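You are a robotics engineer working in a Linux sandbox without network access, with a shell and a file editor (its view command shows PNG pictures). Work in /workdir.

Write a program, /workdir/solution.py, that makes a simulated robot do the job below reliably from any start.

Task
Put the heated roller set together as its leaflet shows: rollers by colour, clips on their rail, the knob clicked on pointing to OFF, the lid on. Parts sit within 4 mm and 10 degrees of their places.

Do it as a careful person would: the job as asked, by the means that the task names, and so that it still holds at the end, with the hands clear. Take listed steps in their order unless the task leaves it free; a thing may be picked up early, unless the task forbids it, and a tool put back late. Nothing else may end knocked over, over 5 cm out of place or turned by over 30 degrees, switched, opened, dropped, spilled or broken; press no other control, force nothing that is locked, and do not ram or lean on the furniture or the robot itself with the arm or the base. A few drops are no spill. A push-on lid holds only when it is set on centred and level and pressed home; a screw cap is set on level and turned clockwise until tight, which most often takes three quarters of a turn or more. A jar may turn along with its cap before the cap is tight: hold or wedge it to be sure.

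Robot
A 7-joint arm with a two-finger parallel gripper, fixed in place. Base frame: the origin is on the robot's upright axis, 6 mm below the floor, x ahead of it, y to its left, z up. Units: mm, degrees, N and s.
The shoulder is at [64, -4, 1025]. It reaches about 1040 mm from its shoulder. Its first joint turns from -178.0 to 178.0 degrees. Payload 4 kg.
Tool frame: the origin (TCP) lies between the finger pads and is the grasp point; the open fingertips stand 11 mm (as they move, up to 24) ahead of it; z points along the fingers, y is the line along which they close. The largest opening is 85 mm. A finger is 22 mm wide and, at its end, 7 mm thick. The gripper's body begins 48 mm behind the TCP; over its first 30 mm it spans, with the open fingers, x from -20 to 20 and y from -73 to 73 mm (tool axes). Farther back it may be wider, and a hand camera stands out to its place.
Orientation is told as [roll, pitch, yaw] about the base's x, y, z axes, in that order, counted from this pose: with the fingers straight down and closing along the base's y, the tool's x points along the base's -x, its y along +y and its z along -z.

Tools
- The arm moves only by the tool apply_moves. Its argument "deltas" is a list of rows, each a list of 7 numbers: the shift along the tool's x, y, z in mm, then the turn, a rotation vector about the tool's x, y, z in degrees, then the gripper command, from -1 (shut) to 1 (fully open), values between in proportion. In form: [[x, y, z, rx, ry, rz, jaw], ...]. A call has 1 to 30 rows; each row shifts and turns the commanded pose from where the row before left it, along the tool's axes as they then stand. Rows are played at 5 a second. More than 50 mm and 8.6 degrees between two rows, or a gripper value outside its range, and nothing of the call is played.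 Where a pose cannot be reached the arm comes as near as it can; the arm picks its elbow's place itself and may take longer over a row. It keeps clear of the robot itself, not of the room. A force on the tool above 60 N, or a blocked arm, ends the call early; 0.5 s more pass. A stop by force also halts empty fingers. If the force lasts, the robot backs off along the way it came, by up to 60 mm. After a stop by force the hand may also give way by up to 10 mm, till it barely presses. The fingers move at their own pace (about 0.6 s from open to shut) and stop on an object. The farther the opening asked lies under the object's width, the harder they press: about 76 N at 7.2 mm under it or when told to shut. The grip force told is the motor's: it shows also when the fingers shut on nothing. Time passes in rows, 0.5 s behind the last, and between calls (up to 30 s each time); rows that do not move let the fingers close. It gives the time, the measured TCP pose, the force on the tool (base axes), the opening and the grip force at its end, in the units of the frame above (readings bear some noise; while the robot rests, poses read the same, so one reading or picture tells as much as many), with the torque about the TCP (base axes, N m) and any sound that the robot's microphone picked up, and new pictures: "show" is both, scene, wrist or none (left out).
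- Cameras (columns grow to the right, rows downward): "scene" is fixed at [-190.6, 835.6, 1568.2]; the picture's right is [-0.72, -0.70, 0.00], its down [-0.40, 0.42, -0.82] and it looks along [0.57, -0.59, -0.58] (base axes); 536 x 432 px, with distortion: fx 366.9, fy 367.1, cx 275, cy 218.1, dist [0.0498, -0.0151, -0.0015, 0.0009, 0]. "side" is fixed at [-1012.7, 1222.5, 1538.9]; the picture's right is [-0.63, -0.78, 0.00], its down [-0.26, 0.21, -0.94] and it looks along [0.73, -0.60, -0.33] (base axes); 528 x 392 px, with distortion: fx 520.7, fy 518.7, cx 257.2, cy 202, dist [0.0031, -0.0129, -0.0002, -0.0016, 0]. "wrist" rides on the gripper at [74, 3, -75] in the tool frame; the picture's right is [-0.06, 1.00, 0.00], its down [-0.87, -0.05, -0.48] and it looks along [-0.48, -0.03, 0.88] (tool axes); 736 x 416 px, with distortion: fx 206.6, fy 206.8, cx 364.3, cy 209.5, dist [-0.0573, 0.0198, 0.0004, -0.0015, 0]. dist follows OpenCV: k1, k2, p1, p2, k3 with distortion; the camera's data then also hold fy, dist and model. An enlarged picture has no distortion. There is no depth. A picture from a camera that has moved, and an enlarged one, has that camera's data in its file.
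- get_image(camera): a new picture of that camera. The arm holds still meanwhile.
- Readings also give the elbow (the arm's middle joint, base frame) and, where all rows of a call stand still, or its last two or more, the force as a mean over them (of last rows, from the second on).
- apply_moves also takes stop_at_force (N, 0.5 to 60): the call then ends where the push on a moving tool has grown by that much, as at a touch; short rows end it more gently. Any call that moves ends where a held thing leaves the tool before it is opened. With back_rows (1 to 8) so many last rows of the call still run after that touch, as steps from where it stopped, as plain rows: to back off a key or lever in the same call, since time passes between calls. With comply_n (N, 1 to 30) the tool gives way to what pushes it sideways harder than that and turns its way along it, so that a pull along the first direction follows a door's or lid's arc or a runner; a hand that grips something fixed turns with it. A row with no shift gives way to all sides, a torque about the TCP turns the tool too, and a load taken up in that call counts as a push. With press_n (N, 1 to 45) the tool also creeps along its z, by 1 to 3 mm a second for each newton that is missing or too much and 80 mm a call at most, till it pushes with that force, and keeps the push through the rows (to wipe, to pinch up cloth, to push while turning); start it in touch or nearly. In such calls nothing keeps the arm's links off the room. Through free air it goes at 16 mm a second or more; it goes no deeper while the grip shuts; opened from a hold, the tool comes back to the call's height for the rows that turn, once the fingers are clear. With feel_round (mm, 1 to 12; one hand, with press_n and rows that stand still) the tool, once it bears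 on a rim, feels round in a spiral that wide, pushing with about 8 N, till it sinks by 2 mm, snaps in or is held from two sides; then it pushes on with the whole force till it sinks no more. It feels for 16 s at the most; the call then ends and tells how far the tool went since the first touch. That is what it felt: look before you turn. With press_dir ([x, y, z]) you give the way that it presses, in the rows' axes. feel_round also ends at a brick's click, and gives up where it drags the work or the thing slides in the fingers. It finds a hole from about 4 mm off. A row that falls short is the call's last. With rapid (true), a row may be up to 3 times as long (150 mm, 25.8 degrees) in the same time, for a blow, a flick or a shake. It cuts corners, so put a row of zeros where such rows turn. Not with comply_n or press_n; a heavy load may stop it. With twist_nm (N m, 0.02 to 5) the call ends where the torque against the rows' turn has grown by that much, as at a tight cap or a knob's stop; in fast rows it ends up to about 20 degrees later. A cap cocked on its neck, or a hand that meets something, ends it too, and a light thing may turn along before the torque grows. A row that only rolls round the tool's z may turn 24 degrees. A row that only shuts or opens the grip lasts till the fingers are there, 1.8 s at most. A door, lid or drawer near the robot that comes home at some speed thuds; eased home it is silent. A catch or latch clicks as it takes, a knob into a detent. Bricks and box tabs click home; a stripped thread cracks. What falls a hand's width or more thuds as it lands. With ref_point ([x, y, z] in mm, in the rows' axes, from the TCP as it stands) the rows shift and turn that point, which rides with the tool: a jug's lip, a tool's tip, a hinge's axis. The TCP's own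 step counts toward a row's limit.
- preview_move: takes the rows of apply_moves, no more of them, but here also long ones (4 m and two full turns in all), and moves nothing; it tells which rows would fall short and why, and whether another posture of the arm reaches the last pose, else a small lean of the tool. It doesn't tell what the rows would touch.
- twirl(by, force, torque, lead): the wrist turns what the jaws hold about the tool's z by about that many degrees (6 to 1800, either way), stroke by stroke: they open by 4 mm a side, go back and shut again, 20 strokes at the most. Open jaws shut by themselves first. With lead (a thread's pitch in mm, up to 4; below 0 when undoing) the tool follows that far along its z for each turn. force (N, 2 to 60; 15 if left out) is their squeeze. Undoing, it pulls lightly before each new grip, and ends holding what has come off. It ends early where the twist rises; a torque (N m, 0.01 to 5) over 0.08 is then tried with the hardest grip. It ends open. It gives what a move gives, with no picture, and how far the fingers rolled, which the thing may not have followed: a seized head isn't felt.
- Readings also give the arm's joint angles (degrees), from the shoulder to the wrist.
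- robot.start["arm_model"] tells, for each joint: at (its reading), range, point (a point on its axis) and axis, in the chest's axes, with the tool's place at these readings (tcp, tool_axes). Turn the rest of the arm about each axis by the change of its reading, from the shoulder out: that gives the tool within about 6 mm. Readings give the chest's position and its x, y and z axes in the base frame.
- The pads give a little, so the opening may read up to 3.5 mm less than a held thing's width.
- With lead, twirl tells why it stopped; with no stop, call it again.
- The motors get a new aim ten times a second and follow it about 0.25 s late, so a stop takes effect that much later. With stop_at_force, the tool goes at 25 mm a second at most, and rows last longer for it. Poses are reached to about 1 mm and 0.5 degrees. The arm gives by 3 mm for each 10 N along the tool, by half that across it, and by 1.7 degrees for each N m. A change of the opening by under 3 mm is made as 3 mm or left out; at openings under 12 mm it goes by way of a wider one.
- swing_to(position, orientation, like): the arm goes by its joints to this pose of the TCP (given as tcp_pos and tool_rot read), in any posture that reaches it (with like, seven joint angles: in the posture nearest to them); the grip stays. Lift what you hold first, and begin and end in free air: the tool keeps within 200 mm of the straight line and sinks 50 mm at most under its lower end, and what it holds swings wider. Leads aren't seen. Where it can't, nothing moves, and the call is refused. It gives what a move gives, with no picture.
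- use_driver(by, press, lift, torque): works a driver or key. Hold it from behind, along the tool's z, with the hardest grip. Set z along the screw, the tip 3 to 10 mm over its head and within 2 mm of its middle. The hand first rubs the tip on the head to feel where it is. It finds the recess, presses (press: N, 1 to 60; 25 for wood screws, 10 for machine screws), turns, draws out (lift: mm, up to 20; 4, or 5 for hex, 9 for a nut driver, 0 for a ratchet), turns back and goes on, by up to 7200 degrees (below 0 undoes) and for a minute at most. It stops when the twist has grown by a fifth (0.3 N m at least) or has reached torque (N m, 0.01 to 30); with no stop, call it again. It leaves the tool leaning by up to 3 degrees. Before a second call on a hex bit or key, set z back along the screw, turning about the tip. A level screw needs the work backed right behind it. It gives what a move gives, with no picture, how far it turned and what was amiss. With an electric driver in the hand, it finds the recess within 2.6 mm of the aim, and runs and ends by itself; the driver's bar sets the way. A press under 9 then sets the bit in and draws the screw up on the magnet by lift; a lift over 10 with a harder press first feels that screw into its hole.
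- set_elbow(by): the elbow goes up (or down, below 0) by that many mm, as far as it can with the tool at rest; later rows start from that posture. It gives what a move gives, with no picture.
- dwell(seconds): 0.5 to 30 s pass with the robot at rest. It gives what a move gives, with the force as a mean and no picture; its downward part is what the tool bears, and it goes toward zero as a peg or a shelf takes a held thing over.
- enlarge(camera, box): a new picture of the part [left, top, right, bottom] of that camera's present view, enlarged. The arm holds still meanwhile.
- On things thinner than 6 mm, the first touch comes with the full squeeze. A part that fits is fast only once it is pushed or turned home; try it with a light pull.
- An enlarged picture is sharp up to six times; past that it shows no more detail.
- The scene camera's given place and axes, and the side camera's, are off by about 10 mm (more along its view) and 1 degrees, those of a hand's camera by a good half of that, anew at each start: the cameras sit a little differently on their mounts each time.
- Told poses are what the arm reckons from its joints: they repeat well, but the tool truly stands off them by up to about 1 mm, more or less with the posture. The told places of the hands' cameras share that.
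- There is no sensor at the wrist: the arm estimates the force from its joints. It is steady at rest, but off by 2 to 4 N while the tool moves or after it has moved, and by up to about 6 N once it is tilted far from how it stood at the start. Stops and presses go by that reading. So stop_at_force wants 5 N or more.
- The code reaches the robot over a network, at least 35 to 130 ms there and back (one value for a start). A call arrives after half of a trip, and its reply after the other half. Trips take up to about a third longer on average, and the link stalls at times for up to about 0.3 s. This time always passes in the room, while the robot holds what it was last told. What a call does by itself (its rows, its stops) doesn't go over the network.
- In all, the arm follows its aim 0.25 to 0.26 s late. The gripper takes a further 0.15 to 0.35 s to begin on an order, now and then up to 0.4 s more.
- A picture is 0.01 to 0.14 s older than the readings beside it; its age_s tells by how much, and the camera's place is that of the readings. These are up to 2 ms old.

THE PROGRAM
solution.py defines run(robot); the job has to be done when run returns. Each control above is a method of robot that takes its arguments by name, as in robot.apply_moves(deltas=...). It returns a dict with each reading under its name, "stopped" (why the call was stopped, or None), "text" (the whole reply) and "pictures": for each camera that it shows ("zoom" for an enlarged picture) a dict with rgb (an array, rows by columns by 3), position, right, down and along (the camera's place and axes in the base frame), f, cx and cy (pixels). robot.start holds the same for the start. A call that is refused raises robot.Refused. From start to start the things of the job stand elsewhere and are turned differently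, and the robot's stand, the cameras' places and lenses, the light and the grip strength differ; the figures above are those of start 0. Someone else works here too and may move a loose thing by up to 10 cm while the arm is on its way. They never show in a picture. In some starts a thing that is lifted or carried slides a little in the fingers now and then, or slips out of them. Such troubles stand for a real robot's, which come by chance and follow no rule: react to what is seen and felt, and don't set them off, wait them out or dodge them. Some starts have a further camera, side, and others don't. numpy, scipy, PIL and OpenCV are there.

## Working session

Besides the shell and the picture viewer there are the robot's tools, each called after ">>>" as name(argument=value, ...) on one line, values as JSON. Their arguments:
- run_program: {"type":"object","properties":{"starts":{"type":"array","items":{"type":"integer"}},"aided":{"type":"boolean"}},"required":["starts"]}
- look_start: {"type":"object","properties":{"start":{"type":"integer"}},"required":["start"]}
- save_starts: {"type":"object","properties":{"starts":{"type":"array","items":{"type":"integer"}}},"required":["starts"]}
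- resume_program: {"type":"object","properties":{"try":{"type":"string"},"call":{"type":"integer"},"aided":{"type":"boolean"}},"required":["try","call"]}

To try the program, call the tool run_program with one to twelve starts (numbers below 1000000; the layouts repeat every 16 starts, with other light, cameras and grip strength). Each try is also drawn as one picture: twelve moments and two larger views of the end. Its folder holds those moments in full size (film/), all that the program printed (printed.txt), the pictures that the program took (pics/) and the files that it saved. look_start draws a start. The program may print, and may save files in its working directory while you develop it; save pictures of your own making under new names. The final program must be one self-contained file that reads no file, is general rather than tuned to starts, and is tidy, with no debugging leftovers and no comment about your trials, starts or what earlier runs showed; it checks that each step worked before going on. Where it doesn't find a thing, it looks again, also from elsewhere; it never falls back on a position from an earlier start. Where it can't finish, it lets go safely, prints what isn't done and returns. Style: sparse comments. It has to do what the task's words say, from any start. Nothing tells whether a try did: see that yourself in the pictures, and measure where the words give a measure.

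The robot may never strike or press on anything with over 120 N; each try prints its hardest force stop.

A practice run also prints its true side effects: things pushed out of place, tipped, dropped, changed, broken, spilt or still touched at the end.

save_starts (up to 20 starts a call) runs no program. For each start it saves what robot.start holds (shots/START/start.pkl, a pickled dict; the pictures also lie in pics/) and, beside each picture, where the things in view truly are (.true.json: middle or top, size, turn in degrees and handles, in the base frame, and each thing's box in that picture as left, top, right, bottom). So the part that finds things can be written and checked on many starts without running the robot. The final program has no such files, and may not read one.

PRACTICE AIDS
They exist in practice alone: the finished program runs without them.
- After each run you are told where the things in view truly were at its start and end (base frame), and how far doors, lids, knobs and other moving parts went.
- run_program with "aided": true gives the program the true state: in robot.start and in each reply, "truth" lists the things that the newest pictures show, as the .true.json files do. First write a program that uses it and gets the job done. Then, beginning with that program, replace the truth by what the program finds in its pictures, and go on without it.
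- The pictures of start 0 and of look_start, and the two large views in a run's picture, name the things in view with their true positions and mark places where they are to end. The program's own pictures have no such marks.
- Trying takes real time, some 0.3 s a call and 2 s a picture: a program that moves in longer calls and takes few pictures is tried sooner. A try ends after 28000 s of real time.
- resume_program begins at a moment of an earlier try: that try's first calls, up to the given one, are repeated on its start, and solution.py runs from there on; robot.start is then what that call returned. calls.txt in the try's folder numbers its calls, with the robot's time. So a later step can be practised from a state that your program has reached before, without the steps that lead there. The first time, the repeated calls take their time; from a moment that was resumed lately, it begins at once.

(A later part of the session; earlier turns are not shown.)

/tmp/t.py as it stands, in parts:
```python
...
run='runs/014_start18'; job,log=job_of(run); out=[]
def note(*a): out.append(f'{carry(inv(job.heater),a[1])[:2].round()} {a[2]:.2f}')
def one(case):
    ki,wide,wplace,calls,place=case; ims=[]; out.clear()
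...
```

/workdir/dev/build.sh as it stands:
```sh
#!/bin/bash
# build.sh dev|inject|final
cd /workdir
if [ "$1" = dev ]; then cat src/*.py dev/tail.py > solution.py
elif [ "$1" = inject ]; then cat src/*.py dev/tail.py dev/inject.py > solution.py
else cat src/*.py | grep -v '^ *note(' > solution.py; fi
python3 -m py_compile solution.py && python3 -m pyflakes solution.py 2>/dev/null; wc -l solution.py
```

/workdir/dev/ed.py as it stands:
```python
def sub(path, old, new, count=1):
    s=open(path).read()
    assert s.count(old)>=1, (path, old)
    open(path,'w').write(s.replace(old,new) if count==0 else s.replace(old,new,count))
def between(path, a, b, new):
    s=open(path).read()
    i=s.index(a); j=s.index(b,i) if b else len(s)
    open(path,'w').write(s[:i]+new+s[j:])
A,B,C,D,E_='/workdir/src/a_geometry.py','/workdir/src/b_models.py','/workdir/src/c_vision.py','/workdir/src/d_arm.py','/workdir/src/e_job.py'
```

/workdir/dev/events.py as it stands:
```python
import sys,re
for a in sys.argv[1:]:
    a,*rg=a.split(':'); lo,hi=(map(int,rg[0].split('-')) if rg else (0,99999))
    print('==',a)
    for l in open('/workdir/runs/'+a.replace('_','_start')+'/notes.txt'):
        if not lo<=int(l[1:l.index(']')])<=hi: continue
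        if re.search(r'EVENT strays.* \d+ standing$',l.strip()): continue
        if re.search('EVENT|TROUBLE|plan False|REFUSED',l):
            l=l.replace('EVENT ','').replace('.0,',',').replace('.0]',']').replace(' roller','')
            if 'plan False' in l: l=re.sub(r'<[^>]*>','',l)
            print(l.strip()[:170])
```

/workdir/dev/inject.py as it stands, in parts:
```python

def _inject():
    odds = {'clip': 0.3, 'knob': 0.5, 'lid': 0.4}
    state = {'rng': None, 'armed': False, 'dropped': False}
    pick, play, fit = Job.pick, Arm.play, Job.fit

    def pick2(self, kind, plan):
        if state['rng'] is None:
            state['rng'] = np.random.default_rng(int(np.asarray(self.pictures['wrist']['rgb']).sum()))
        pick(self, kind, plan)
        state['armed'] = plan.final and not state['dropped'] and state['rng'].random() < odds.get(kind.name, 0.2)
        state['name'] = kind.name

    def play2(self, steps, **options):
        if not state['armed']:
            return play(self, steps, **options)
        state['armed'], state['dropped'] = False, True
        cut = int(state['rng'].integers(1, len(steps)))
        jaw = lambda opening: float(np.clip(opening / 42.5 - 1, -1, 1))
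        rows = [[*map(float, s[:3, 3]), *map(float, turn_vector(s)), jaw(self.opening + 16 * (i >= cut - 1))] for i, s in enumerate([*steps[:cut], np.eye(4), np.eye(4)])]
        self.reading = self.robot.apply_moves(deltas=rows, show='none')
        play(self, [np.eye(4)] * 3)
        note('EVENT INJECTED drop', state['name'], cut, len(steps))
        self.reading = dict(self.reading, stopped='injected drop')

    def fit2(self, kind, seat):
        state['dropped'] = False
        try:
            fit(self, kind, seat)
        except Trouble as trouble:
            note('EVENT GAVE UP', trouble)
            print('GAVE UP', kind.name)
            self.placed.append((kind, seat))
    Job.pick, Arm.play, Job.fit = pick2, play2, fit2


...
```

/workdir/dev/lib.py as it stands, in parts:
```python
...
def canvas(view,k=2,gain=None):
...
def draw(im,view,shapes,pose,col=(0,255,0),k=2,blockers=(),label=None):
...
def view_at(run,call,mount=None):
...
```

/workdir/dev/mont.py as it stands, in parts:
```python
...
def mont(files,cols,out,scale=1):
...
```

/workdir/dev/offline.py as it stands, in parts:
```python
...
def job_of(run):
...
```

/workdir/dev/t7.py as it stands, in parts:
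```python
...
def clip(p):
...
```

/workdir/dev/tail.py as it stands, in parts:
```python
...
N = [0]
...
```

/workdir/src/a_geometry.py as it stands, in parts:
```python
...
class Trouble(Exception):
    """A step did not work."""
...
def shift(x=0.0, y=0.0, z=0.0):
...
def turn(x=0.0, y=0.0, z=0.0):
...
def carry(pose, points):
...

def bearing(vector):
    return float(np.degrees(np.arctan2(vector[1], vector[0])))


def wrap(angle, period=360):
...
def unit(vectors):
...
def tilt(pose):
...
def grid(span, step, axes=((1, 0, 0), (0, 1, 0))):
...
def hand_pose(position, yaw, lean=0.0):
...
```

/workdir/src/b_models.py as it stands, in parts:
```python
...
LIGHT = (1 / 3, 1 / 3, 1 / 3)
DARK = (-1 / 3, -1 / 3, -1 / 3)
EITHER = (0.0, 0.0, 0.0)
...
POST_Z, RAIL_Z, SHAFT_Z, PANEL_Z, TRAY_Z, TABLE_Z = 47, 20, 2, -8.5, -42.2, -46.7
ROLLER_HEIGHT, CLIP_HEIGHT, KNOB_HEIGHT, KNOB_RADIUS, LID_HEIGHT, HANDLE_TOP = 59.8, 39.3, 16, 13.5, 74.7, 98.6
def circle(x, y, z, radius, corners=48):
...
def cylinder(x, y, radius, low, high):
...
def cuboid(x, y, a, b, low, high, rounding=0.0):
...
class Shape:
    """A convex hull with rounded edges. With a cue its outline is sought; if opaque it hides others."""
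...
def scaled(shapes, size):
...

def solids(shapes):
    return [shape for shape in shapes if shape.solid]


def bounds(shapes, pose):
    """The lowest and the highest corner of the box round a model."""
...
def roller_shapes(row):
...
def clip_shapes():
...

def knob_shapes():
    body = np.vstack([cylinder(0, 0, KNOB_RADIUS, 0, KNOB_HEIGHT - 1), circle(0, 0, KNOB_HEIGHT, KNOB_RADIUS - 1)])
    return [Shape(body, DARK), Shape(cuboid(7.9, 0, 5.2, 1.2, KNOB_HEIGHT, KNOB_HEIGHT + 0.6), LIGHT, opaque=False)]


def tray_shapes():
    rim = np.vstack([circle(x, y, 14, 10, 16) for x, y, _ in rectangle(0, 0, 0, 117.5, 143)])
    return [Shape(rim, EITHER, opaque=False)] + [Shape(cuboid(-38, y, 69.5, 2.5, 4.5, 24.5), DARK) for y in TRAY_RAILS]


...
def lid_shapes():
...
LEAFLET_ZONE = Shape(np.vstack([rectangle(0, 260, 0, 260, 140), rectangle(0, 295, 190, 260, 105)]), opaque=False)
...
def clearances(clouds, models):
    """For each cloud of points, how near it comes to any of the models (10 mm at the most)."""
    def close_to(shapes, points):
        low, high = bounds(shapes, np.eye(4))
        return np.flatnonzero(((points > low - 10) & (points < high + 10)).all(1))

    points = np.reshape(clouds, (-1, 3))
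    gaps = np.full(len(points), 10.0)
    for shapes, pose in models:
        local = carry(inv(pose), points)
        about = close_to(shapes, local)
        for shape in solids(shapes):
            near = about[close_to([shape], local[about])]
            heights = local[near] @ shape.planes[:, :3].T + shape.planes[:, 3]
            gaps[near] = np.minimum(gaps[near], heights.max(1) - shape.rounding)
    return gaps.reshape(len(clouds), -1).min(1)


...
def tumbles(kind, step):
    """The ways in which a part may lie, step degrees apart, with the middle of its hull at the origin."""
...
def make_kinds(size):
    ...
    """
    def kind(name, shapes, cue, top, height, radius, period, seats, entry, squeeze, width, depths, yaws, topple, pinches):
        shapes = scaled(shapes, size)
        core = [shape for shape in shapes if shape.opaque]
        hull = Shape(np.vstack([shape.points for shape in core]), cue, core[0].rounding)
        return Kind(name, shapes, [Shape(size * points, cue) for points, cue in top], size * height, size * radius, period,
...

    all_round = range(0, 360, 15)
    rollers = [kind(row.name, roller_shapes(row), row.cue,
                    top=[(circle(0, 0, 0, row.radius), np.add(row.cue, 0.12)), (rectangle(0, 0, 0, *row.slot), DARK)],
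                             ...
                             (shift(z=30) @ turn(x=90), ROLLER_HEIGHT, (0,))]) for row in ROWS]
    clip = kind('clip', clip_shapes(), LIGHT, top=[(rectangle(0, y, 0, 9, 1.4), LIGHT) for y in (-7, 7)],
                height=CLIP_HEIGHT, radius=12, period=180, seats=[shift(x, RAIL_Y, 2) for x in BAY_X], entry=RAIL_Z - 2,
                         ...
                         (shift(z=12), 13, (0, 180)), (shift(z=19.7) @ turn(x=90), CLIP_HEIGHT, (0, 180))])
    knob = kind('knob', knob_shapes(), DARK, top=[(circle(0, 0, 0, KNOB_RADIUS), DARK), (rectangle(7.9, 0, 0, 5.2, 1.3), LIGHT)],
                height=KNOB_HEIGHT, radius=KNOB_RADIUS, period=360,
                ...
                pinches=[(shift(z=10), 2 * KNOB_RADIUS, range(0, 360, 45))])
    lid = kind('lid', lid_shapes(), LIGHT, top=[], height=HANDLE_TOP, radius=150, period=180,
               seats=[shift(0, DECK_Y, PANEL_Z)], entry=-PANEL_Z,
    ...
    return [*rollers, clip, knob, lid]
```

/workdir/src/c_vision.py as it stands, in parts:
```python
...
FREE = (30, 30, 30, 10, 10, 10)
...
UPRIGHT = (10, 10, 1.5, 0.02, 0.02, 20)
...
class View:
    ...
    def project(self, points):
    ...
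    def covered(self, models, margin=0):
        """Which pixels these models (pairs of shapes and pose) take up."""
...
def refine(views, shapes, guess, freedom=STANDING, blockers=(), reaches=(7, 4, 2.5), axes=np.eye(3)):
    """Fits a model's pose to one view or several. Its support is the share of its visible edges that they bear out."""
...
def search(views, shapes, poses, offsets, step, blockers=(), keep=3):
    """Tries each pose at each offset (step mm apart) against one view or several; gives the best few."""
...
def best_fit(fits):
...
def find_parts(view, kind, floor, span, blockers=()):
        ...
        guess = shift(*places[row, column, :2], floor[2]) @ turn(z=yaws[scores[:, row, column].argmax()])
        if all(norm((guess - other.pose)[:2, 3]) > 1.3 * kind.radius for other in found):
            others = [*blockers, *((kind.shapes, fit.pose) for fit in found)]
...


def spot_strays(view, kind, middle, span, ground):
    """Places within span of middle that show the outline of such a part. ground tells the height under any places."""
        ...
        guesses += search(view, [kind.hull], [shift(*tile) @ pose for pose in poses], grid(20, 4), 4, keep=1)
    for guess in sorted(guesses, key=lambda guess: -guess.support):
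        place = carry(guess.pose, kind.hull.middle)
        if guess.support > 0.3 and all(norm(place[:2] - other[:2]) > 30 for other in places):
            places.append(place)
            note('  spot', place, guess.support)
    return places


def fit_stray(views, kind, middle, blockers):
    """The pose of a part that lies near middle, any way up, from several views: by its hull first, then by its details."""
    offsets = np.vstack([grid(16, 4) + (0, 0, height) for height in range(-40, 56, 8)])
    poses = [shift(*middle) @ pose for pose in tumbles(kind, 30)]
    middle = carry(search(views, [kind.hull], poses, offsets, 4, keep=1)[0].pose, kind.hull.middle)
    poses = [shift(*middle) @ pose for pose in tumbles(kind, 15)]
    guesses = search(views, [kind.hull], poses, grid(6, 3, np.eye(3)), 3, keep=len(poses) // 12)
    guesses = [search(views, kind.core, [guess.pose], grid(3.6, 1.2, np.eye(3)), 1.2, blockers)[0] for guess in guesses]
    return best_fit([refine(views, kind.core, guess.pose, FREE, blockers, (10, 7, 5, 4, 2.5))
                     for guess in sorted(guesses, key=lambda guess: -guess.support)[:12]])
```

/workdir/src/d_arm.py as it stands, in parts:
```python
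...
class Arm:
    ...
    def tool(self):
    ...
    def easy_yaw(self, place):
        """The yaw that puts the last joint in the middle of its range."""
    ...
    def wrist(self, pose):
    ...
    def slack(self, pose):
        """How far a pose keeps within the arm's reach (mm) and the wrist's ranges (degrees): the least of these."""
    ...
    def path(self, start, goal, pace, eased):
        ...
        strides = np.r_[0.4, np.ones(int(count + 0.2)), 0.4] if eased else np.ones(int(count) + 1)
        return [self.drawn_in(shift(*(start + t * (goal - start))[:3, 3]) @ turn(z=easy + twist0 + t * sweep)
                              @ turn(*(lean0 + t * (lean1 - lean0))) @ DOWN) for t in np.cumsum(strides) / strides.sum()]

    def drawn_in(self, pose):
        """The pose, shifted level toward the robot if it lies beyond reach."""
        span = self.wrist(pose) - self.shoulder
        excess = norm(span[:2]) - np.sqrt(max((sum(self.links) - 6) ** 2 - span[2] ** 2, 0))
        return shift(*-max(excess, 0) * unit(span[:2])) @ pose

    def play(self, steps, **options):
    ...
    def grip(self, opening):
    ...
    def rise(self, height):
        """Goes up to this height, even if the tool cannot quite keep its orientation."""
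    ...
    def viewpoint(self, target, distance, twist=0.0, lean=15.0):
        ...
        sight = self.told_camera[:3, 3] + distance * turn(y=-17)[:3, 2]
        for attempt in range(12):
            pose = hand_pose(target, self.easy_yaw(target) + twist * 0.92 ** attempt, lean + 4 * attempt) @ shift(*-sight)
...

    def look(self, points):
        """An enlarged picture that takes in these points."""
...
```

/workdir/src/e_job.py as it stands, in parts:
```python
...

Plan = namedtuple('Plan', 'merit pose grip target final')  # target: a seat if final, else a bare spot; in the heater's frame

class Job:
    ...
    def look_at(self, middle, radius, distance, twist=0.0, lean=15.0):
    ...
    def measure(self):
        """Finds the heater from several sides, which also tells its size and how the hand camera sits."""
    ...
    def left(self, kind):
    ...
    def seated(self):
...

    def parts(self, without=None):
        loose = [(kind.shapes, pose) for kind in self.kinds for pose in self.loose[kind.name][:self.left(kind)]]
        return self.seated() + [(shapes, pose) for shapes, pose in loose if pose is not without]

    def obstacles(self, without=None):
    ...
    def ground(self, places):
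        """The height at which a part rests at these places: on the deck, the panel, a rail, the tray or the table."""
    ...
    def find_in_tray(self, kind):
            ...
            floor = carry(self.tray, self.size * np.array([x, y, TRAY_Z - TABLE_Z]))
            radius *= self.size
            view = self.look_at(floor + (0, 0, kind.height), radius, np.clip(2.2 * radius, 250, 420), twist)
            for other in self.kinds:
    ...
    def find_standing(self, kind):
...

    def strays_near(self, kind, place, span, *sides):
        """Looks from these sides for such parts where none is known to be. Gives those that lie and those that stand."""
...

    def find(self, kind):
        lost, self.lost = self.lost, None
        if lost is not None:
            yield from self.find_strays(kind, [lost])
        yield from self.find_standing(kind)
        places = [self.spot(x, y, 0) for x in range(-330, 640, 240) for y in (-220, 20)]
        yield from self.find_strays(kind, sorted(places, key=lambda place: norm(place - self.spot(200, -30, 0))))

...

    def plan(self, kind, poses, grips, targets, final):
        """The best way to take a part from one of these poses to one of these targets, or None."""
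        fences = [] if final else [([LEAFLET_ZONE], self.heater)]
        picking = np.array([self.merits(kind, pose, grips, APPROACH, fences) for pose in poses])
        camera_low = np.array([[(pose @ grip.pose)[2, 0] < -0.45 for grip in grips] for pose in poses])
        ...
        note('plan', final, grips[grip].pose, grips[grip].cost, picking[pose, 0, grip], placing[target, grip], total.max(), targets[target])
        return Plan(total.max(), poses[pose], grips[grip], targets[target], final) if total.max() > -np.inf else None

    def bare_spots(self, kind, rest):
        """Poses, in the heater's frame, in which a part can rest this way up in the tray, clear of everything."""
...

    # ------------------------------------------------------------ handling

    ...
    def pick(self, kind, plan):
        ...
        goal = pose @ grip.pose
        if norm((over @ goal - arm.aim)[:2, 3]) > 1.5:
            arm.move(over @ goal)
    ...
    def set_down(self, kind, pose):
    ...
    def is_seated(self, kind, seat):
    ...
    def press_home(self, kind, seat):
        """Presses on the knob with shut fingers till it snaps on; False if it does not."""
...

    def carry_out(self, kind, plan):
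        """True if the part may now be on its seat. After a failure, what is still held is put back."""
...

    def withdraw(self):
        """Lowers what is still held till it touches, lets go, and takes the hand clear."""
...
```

View /tmp/m.png

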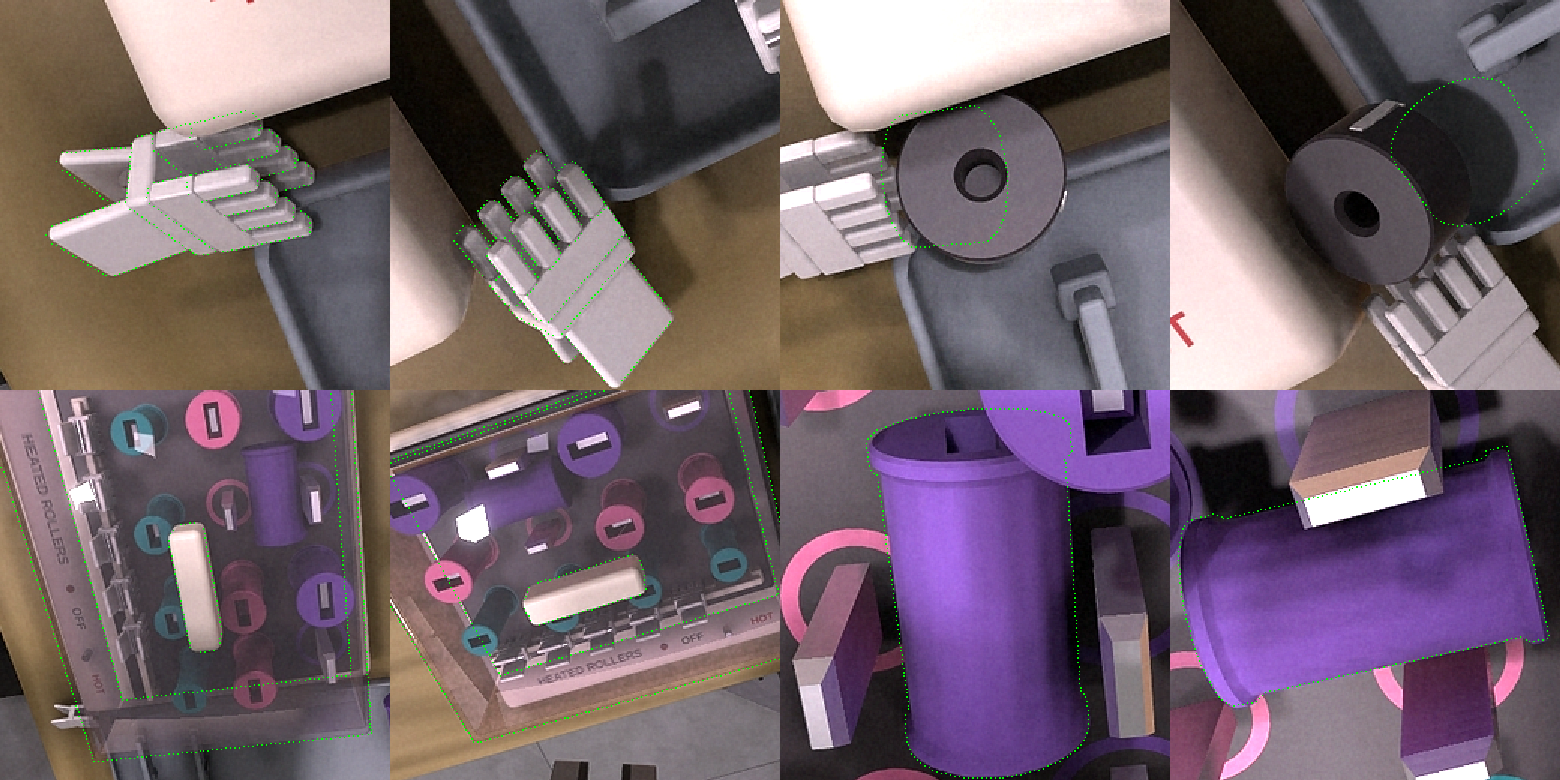

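```bash
cd /workdir && python3 - <<'E'
exec(open('/workdir/dev/ed.py').read())
sub(B,'''def knob_shapes():
    body = np.vstack([cylinder(0, 0, KNOB_RADIUS, 0, KNOB_HEIGHT - 1), circle(0, 0, KNOB_HEIGHT, KNOB_RADIUS - 1)])
    return [Shape(body, DARK), Shape(cuboid(''','''def knob_shapes(cue):
    body = np.vstack([cylinder(0, 0, KNOB_RADIUS, 0, KNOB_HEIGHT - 1), circle(0, 0, KNOB_HEIGHT, KNOB_RADIUS - 1)])
    return [Shape(body, cue), Shape(circle(0, 0, 0, 4.2), DARK, opaque=False),
            Shape(cuboid(''')
sub(B,'''    def kind(name, shapes, cue, top,''','''    def kind(name, shapes, core, cue, top,''')
sub(B,'''        shapes = scaled(shapes, size)
        core = [shape for shape in shapes if shape.opaque]
''','''        shapes, core = scaled(shapes, size), scaled(core, size)
''')
sub(B,"kind(row.name, roller_shapes(row), row.cue","kind(row.name, roller_shapes(row), roller_shapes(row)[:3], row.cue")
sub(B,"kind('clip', clip_shapes(), LIGHT, top","kind('clip', clip_shapes(), clip_shapes(), LIGHT,\n                top")
sub(B,"kind('knob', knob_shapes(), DARK, top","kind('knob', knob_shapes(DARK), knob_shapes(EITHER)[:2], EITHER,\n                top")
sub(B,"kind('lid', lid_shapes(), LIGHT, top=[], height","kind('lid', lid_shapes(), lid_shapes()[2:], LIGHT, top=[],\n               height")
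sub(B,'''def solids(shapes):
    return [shape for shape in shapes if shape.solid]


''','')
sub(B,"for shape in solids(shapes):","for shape in (s for s in shapes if s.solid):")

sub(C,'''    for guess in sorted(guesses, key=lambda guess: -guess.support):
        place = carry(guess.pose, kind.hull.middle)
        if guess.support > 0.3 and''','''    for guess in sorted(guesses, key=lambda guess: norm(guess.pose[:2, 3] - middle[:2]) / 1500 - guess.support):
        place = carry(guess.pose, kind.hull.middle)
        if guess.support > 0.45 and''')
sub(C,'''            note('  spot', place, guess.support)
''','''            note('  spot', place, guess.support) if len(places) < 8 else None
''')
sub(C,'''    return best_fit([refine(views, kind.core, guess.pose, FREE, blockers, (10, 7, 5, 4, 2.5))
                     for guess in sorted(guesses, key=lambda guess: -guess.support)[:12]])
''','''    fits = [refine(views, kind.core, guess.pose, FREE, blockers, (10, 7, 5, 4, 2.5))
            for guess in sorted(guesses, key=lambda guess: -guess.support)[:12]]
    inner = np.vstack([kind.hull.middle + share * (kind.hull.points - kind.hull.middle) for share in (0.3, 0.8)])
    fit = best_fit([fit for fit in fits if tilt(fit.pose) < 5 or clearances([carry(fit.pose, inner)], blockers) > -1])
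    if kind.name == 'lid':
        return refine(views, kind.shapes, fit.pose, FREE, (), (14, 10, 7, 4, 2.5)) if fit.support > 0.6 else fit
    if tilt(fit.pose) > 5 or not fit.support:
        return fit
    yaws = range(0, kind.period, 10) if kind.round else [bearing(fit.pose[:, 0])]
    return best_fit([refine(views, kind.shapes, shift(*fit.pose[:3, 3]) @ turn(z=yaw), UPRIGHT, blockers) for yaw in yaws])
''')

sub(D,'''        """The pose, shifted level toward the robot if it lies beyond reach."""
        span = self.wrist(pose) - self.shoulder
        excess = norm(span[:2]) - np.sqrt(max((sum(self.links) - 6) ** 2 - span[2] ** 2, 0))
        return shift(*-max(excess, 0) * unit(span[:2])) @ pose
''','''        """The pose, shifted level into the arm's reach."""
        span = self.wrist(pose) - self.shoulder
        near, far = np.sqrt(np.maximum(np.square([255, sum(self.links) - 6]) - span[2] ** 2, 0))
        return shift(*unit(span[:2]) * np.clip(norm(span[:2]), near, far) - span[:2]) @ pose
''')
sub(D,'drawn_in','in_reach',0)
between(D,'''        for attempt in range(12):''','''    def look(self''','''        poses = [hand_pose(target, self.easy_yaw(target) + twist * 0.98 ** abs(more), lean + more) @ shift(*-sight)
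                 for more in sorted(range(-24, 45, 4), key=abs)]
        return self.in_reach(max(poses, key=lambda pose: min(self.slack(pose), 5)))

''')

sub(E_,"'merit pose grip target final')","'merit kind pose grip target final')")
sub(E_,'''    def parts(self, without=None):
        loose = [(kind.shapes, pose) for kind in self.kinds for pose in self.loose[kind.name][:self.left(kind)]]
        return self.seated() + [(shapes, pose) for shapes, pose in loose if pose is not without]
''','''    def standing(self):
        loose = [(kind, pose) for kind in self.kinds for pose in self.loose[kind.name][:self.left(kind)]]
        return loose + [(kind, self.heater @ seat) for kind, seat in self.placed]

    def parts(self, without=None):
        return [(kind.shapes, pose) for kind, pose in self.standing() if without is None or apart(pose, without) > 3]
''')
sub(A,'''def bearing(''','''def apart(pose, other):
    return norm((pose - other)[:2, 3])


def bearing(''')
sub(C,"norm((guess - other.pose)[:2, 3]) > 1.3","apart(guess, other.pose) > 1.3")
sub(E_,"norm((over @ goal - arm.aim)[:2, 3]) > 1.5","apart(over @ goal, arm.aim) > 1.5")
sub(E_,'''            radius *= self.size
''','''            radius, twist = self.size * radius, wrap(twist + 20 * len(self.shunned), 150)
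''')
between(E_,'    def strays_near(','    def find(self','''    def look_past_parts(self, *where):
        view = self.look_at(*where)
        view.clear &= ~view.covered(self.parts(), 2)
        return view

    def find_strays(self, kind, places, tries):
        """Takes stock of the other parts, then yields each stray one round these places that a close look bears out."""
        self.loose[kind.name] = []
        for other in {other.height: other for other in self.kinds if self.left(other) and kind.name != 'lid'}.values():
            next(self.find_standing(other))
        for place in places:
            view = self.look_past_parts(np.r_[place[:2], self.ground(place)], 170, 320 + kind.height)
            note('STATE', self, kind, 'wide', place)
            for spot in spot_strays(view, kind, place, 140, self.ground)[:tries]:
                views = [self.look_past_parts(spot, kind.radius + 65, kind.radius + 190, twist, -3) for twist in (50, -50)]
                note('STATE', self, kind, 'close', spot)
                fit = fit_stray(views, kind, spot, self.obstacles())
                note('EVENT stray', kind.name, carry(inv(self.heater) @ fit.pose, kind.hull.middle).round(), round(tilt(fit.pose)), fit.support)
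                if fit.support > 0.58:
                    self.lost = carry(fit.pose, kind.hull.middle)
                    yield [fit.pose]

''')
sub(E_,"self.find_strays(kind, [lost])","self.find_strays(kind, [lost], 5)")
sub(E_,"norm(place - self.spot(200, -30, 0))))","norm(place - self.spot(200, -30, 0))), 3)")
sub(E_,'''    def plan(self, kind, poses, grips, targets, final):
        """The best way to take a part from one of these poses to one of these targets, or None."""
        fences = [] if final else [([LEAFLET_ZONE], self.heater)]
''','''    def plan(self, kind, poses, grips, targets, final=False, beside=()):
        """The best way to take a part from one of these poses to one of these targets, or None."""
        fences = [] if final else [([LEAFLET_ZONE], self.heater), *beside]
''')
sub(E_,"Plan(total.max(), poses","Plan(total.max(), kind, poses")
between(E_,'    def bare_spots(','    # ------------------------------------------------------------ handling','''    def bare_spots(self, kind, fall, away_from=None):
        """Poses, in the heater's frame, in which a part that is turned by fall rests in the tray, clear of everything."""
        low, high = bounds(kind.shapes, fall)
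        rest, reach = shift(*-(low + high)[:2] / 2, -low[2]) @ fall, norm((high - low)[:2]) / 2 + 4
        disc = grid(reach, 4)
        disc = disc[norm(disc, axis=1) < reach] + (0, 0, 6)
        places = carry(self.tray, self.size * (grid(135, 15) + (0, 0, TRAY_Z - TABLE_Z)))
        bare = (clearances(places[:, None] + disc, self.obstacles()) > 5) & (self.ground(places) > places[:, 2] - 2)
        places = [shift(*place) for place in places[bare] if away_from is None or apart(shift(*place), away_from) > 90]
        return [inv(self.heater) @ place @ turn(z=yaw) @ rest
                for place in places[::1 + len(places) // 12] for yaw in range(0, 360, 30)]

    def plan_righting(self, kind, pose):
        """A way to stand a fallen part up in the tray or, failing that, to lay it there for a better grip."""
        if kind.round:
            pose = shift(*pose[:3, 3]) @ turn(z=bearing(pose[:, 2])) @ turn(y=tilt(pose))
        poses = [pose, pose @ (shift(z=kind.height) @ turn(y=180) if 'roller' in kind.name else turn(z=180))]
        stand = self.plan(kind, poses, kind.side_grips, self.bare_spots(kind, np.eye(4)))
        if stand and stand.merit > 1.5:
            return stand
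        lay = self.plan(kind, poses, kind.side_grips, self.bare_spots(kind, turn(x=90)) + self.bare_spots(kind, turn(y=90)))
        return stand if stand and (not lay or lay.merit > 5) else lay

    def plan_room(self, kind, pose):
        """A way to take one of the parts that stand round this one to a bare spot."""
        middle = pose @ shift(*kind.hull.middle)
        for other, place in sorted(self.standing(), key=lambda part: apart(part[1], middle) - part[0].radius):
            if other.name != 'lid' and 5 < apart(place, middle) < 75:
                spots = self.bare_spots(other, np.eye(4), middle)
                plan = self.plan(other, [place], other.grips, spots, beside=[(kind.shapes, pose)])
                if plan:
                    note('EVENT make room', other.name, inv(self.heater) @ place)
                    return plan

    def choose(self, kind, seat):
        for poses in filter(None, self.find(kind)):
            if tilt(poses[0]) > 5 and kind.side_grips:
                plan = self.plan_righting(kind, poses[0])
            else:
                plan = self.plan(kind, poses, kind.grips, [seat @ turn(z=spin) for spin in range(0, 360, kind.period)], True)
            plan = plan or self.plan_room(kind, poses[0])
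            if plan:
                return plan
        raise Trouble(f'no {kind.name} was found that could be gripped')

''')
between(E_,'    def carry_out(','    def withdraw(','''    def carry_out(self, plan):
        """True if the part may now be on its seat. After a failure, what is still held is put back."""
        arm, kind, target = self.arm, plan.kind, self.heater @ plan.target
        try:
            self.pick(kind._replace(shapes=kind.core) if kind.round and tilt(plan.pose) > 5 else kind, plan)
            if plan.final:
                self.place(kind, plan.target)
            else:
                self.placed = [(other, seat) for other, seat in self.placed if apart(self.heater @ seat, plan.pose) > 1]
                self.set_down(kind, target)
            if plan.final or tilt(plan.pose) > 5:
                self.lost = target[:3, 3] if tilt(target) > 5 else None
            return plan.final
        except Trouble as trouble:
            note('TROUBLE', trouble, inv(self.heater) @ arm.tool, arm.width)
            self.shunned += [plan.pose @ plan.grip.pose, target @ plan.grip.pose]
            if self.held is not None and arm.holding:
                self.set_down(kind, plan.pose)
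            slipped, self.held = self.held is not None, None
            arm.rise(self.safe_height)
            return slipped

    def fit(self, kind, seat):
        self.shunned = []
        for _ in range(10):
            if self.carry_out(self.choose(kind, seat)):
                released_at = self.arm.tool[:3, 3]
                if self.is_seated(kind, seat) and (kind.name != 'knob' or self.press_home(kind, seat)):
                    return self.placed.append((kind, seat))
                self.lost = released_at
        raise Trouble(f'the {kind.name} could not be seated')

    def open_seats(self):
        return [(kind, seat) for kind in self.kinds for seat in kind.seats if all(seat is not done for _, done in self.placed)]

    def assemble(self):
        self.measure()
        for _ in range(2 * len(self.open_seats())):
            if self.open_seats():
                self.fit(*self.open_seats()[0])

''')
sub('/workdir/dev/tail.py','''def note(*a):
''','''STATES = []


def note(*a):
    if a[0] == 'STATE':
        import pickle
        job, kind = a[1:3]
        STATES.append(dict(call=N[0], kind=kind.name, what=a[3], place=a[4], heater=job.heater, tray=job.tray, loose=dict(job.loose), placed=[(k.name, s) for k, s in job.placed]))
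        return pickle.dump(STATES, open('states.pkl', 'wb'))

''')
sub('/workdir/dev/inject.py','''        state['armed'] = plan.final and not state['dropped'] and state['rng'].random() < odds.get(kind.name, 0.2)
''','''        state.setdefault('late', state['rng'].random() < LATE)
        state['armed'] = plan.final and not state['dropped'] and state['rng'].random() < odds.get(kind.name, 0.3) and state['late'] == (kind.name in odds)
''')
sub('/workdir/dev/inject.py','''            note('EVENT GAVE UP', trouble)
            print('GAVE UP', kind.name)
            self.placed.append((kind, seat))
''','''            note('EVENT GAVE UP', trouble)
            raise
        if state['dropped']:
            note('EVENT RECOVERED')
''')
sub('/workdir/dev/inject.py','''        state['dropped'] = False
''','''        state['dropped'] = False
        if kind.name == 'clip' and not state['late']:
            raise Trouble('test over')
''')
sub('/workdir/dev/inject.py','def _inject():','LATE = 0.0\n\n\ndef _inject():')
E
sed -i '/if ki==5: print/d' /tmp/t.py; sed -i 's/^with Pool.*/mont(sum(map(one,cases[1:3]),[]),4,"\/tmp\/m.png")/' /tmp/t.py; python3 /tmp/t.py; dev/build.sh inject
```

```text
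knob (123, -109, -22) ['[ 122. -110.] 0.76', '[97. -5.] 0.76', '[ 92. -41.] 0.68', '[ 120. -148.] 0.66', '[ 34. -40.] 0.70'] 
    5 3 [ 128. -109.  -53.] 63 0.53
lid (0, -20, 70) ['[  1. -22.] 0.87', '[-68. -96.] 0.68', '[-37. -93.] 0.67', '[ 16. -71.] 0.60', '[69. 77.] 0.68'] 
    4 4 [ -0. -20.  73.] 2 0.66
1502 solution.py
```

```bash
cd /workdir && cat > /tmp/t2.py <<'E'
exec(open('/workdir/dev/offline.py').read())
run='runs/014_start18'; job,log=job_of(run)
kind=job.kinds[4]; vs=[view_at(run,c) for c in (1064,1066)]; mid=carry(job.heater,(123,-109,-23))
poses=[shift(*mid)@p for p in tumbles(kind,15) if tilt(p)>130]
g=search(vs,[kind.hull],poses,grid(6,1.5,np.eye(3)),3,keep=1)[0]
f=refine(vs,kind.core,g.pose,FREE,job.obstacles(),(10,7,5,4,2.5))
print(g.support,carry(inv(job.heater)@f.pose,kind.hull.middle),tilt(f.pose),f.support,[search(vs,[Shape(kind.hull.points,c)],[f.pose],np.zeros((1,3)),s)[0].support for c in (EITHER,DARK) for s in (4,2,1)])
ims=[]
for v in vs:
    im=canvas(v,2); draw(im,v,kind.core,f.pose,(0,255,0),2); c=2*v.project(mid).astype(int); ims.append(im[max(c[1]-180,0):,c[0]-180:][:360,:360])
mont(ims,2,'/tmp/m.png')
E
python3 /tmp/t2.py
```

```text
0.6832836517734004 [ 119.94612748 -109.48763029  -16.33378376] 162.2475154433301 0.4880382775119617 [0.637627375628885, 0.6137636851602764, 0.542246729731203, 0.022142530336590763, -0.08567853826847315, -0.11417024204369339]
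```

View /tmp/m.png

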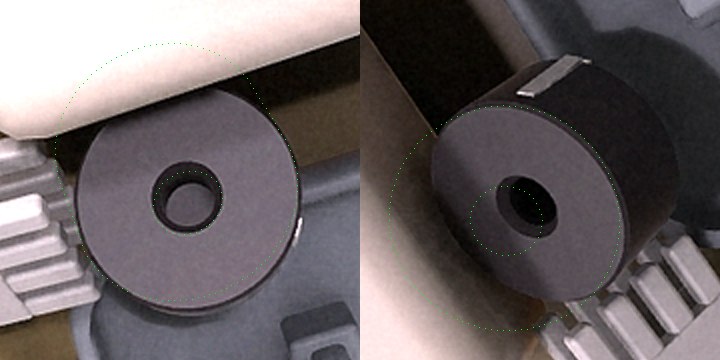

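```bash
cd /workdir && python3 - <<'E'
exec(open('/workdir/dev/ed.py').read())
sub(B,'''def knob_shapes(cue):
''','''def knob_shapes():
''')
sub(B,'''    return [Shape(body, cue), Shape(circle(0, 0, 0, 4.2), DARK, opaque=False),
            Shape(cuboid(7.9, 0, 5.2, 1.2, KNOB_HEIGHT, KNOB_HEIGHT + 0.6), LIGHT, opaque=False)]
''','''    return [Shape(body, DARK), Shape(cuboid(7.9, 0, 5.2, 1.2, KNOB_HEIGHT, KNOB_HEIGHT + 0.6), LIGHT, opaque=False)]


def knob_core():
    rings = ((0, 4.2, DARK), (0, KNOB_RADIUS - 0.6, EITHER), (KNOB_HEIGHT, KNOB_RADIUS - 1, EITHER))
    return [Shape(knob_shapes()[0].points, EITHER), *(Shape(circle(0, 0, z, r), cue, opaque=False) for z, r, cue in rings)]
''')
sub(B,"knob_shapes(DARK), knob_shapes(EITHER)[:2]","knob_shapes(), knob_core()")
sub(C,'''    offsets = np.vstack([grid(16, 4) + (0, 0, height) for height in range(-40, 56, 8)])
''','''    coarse = [kind.hull, *(shape for shape in kind.core if not shape.opaque)]
    offsets = np.vstack([grid(16, 4) + (0, 0, height) for height in range(-40, 56, 8)])
''')
sub(C,"carry(search(views, [kind.hull], poses","carry(search(views, coarse, poses")
sub(C,"guesses = search(views, [kind.hull], poses","guesses = search(views, coarse, poses")
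E
sed -i 's/cases\[1:3\]/cases[1:2]/' /tmp/t.py; python3 /tmp/t.py; dev/build.sh inject
```

```text
knob (123, -109, -22) ['[ 122. -110.] 0.76', '[97. -5.] 0.76', '[ 92. -41.] 0.68', '[ 120. -148.] 0.66', '[ 34. -40.] 0.70'] 
    5 5 [ 128. -108.  -51.] 73 0.52
1507 solution.py
```

>>> run_program(starts=[18], aided=true)

```text
start 18: the program ran to its end; ended at 652 s after 238 calls; force stops 0; side effects: none; picture: runs/015_start18/film.png
truly, at the start (base frame, mm): roller heater middle [279.0, 438.0, 698.0], turned -56.0 degrees; large hair roller middle [502.0, 332.0, 687.0], turned -78.0 degrees; large hair roller middle [455.0, 186.0, 687.0], turned -122.0 degrees; large hair roller middle [500.0, 238.0, 687.0], turned -58.0 degrees; large hair roller middle [467.0, 386.0, 687.0], turned 96.0 degrees; medium hair roller middle [369.0, 307.0, 687.0], turned 168.0 degrees; medium hair roller middle [563.0, 244.0, 687.0], turned -105.0 degrees; medium hair roller middle [474.0, 279.0, 687.0], turned -101.0 degrees; medium hair roller middle [445.0, 236.0, 687.0], turned -5.0 degrees; small hair roller middle [524.0, 274.0, 687.0], turned -142.0 degrees; small hair roller middle [411.0, 249.0, 687.0], turned 108.0 degrees; small hair roller middle [449.0, 349.0, 687.0], turned 9.0 degrees; small hair roller middle [543.0, 201.0, 687.0], turned -172.0 degrees; roller clip middle [307.0, 246.0, 677.0], turned 122.0 degrees; roller clip middle [334.0, 224.0, 679.0], turned 124.0 degrees; roller clip middle [351.0, 169.0, 677.0], turned 128.0 degrees
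truly, at the end (base frame, mm): roller heater middle [279.0, 438.0, 698.0], turned -56.0 degrees; large hair roller middle [502.0, 332.0, 687.0], turned -77.0 degrees; large hair roller middle [455.0, 186.0, 687.0], turned -122.0 degrees; large hair roller middle [419.0, 317.0, 675.0], turned 30.0 degrees; large hair roller middle [296.0, 539.0, 724.0], turned 124.0 degrees; medium hair roller middle [369.0, 308.0, 687.0], turned 167.0 degrees; medium hair roller middle [563.0, 244.0, 687.0], turned -105.0 degrees; medium hair roller middle [474.0, 278.0, 687.0], turned -101.0 degrees; medium hair roller middle [445.0, 236.0, 687.0], turned -5.0 degrees; small hair roller middle [524.0, 274.0, 687.0], turned -142.0 degrees; small hair roller middle [410.0, 247.0, 687.0], turned 111.0 degrees; small hair roller middle [468.0, 325.0, 670.0], turned 41.0 degrees; small hair roller middle [543.0, 201.0, 687.0], turned -172.0 degrees; roller clip middle [307.0, 246.0, 677.0], turned 122.0 degrees; roller clip middle [334.0, 224.0, 679.0], turned 124.0 degrees; roller clip middle [351.0, 169.0, 677.0], turned 128.0 degrees
Stopped: the purple roller could not be seated.
Not done: 3 x purple roller, 4 x pink roller, 4 x teal roller, 6 x clip, 1 x knob, 1 x lid.
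```

```bash
cd /workdir && python3 dev/events.py 015_18 | cut -c1-120 | head -50; grep -E 'hover' runs/015_start18/notes.txt | sed -n '3,9p'
```

```text
== 015_18
[42] INJECTED drop purple 9 15
[42] TROUBLE injected drop <111.8 46.9 124.6 | -70.4 -165.4 -0.1> 26.00
[61] stray purple [207, -501, -671] 0 0.00
[65] stray purple [195, -3, -23] 89 0.85
[65] plan False  2.10 -99.00 -99.00 -inf
[65] plan False  1.50 5.00 5.00 5.50
[74] set down <-0.9 0.4 0.3 | 0.3 0.0 -0.0> [2.6, -1.1, 0] [40.2, 52.8, -1.6, 99.3, 2.8, 27.9, -44]
[90] stray purple [178, 24, -23] 91 0.81
[90] plan False  3.10 2.73 -99.00 -inf
[90] plan False  1.50 5.00 5.00 5.50
[99] set down <-0.7 0.5 -0.2 | 0.1 0.1 0.0> [-0.1, -0.2, 5.7] [42.2, 52.7, 1.5, 99.4, -2.8, 28, -38.9]
[116] stray purple [178, 24, -23] 89 0.85
[116] plan False  3.10 -0.17 -99.00 -inf
[116] plan False  1.70 4.68 5.00 4.91
[126] set down <-0.5 0.6 0.1 | 0.0 -0.2 0.3> [0.5, 0.7, 0.1] [2.3, 64, -41.3, 100.9, 36.1, 29.1, 63.2]
[142] stray purple [180, 23, -23] 90 0.75
[142] plan False  1.10 1.19 5.00 1.33
[142] plan False  1.30 5.00 5.00 5.70
[145] TROUBLE the fingers met something beside the purple <146.3 26.5 12.2 | 162.6 -5.0 74.1> 39.60
[160] stray purple [180, 24, -22] 89 0.78
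[160] plan False  1.10 0.06 4.98 -0.04
[160] plan False  1.90 5.00 5.00 5.10
[164] TROUBLE the fingers met something beside the purple <145.9 25.5 11.0 | 162.6 -5.7 73.2> 39.60
[179] stray purple [180, 24, -22] 91 0.91
[179] plan False  1.10 0.03 5.00 -0.06
[179] plan False  1.30 5.00 5.00 5.70
[182] TROUBLE the fingers met something beside the purple <146.7 26.3 12.6 | 162.3 -5.5 74.5> 39.60
[197] stray purple [180, 24, -22] 91 0.66
[197] plan False  1.10 0.05 5.00 -0.04
[197] plan False  1.30 5.00 5.00 5.70
[200] TROUBLE the fingers met something beside the purple <146.0 26.0 13.1 | 162.2 -5.2 74.3> 39.60
[215] stray purple [180, 24, -22] 90 0.88
[215] plan False  1.10 0.00 4.83 -0.13
[215] plan False  1.30 5.00 5.00 5.70
[218] TROUBLE the fingers met something beside the purple <146.1 26.3 13.0 | 162.0 -5.8 74.3> 39.60
[233] stray purple [180, 23, -23] 90 0.95
[233] plan False  1.10 0.00 4.67 -0.16
[233] plan False  1.30 5.00 5.00 5.70
[236] TROUBLE the fingers met something beside the purple <145.3 25.6 15.2 | 161.8 -5.3 75.3> 39.60
[237] GAVE UP the purple could not be seated
[67] hover <0.1 -0.1 -1.0 | 0.1 0.0 -0.0> 0.90
[92] hover <0.5 -0.2 -1.1 | 0.0 0.0 0.0> 0.87
[118] hover <0.8 0.5 0.1 | 0.0 0.0 -0.0> 0.79
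[144] hover <-0.7 -0.5 -0.1 | -0.8 0.0 -0.0> 0.85
[162] hover <1.6 0.3 0.2 | -0.1 -0.0 0.0> 0.83
[181] hover <-1.2 0.0 -0.2 | -0.0 0.0 -0.0> 0.88
[199] hover <-1.1 -0.5 0.2 | -0.7 0.0 -0.0> 0.89
```

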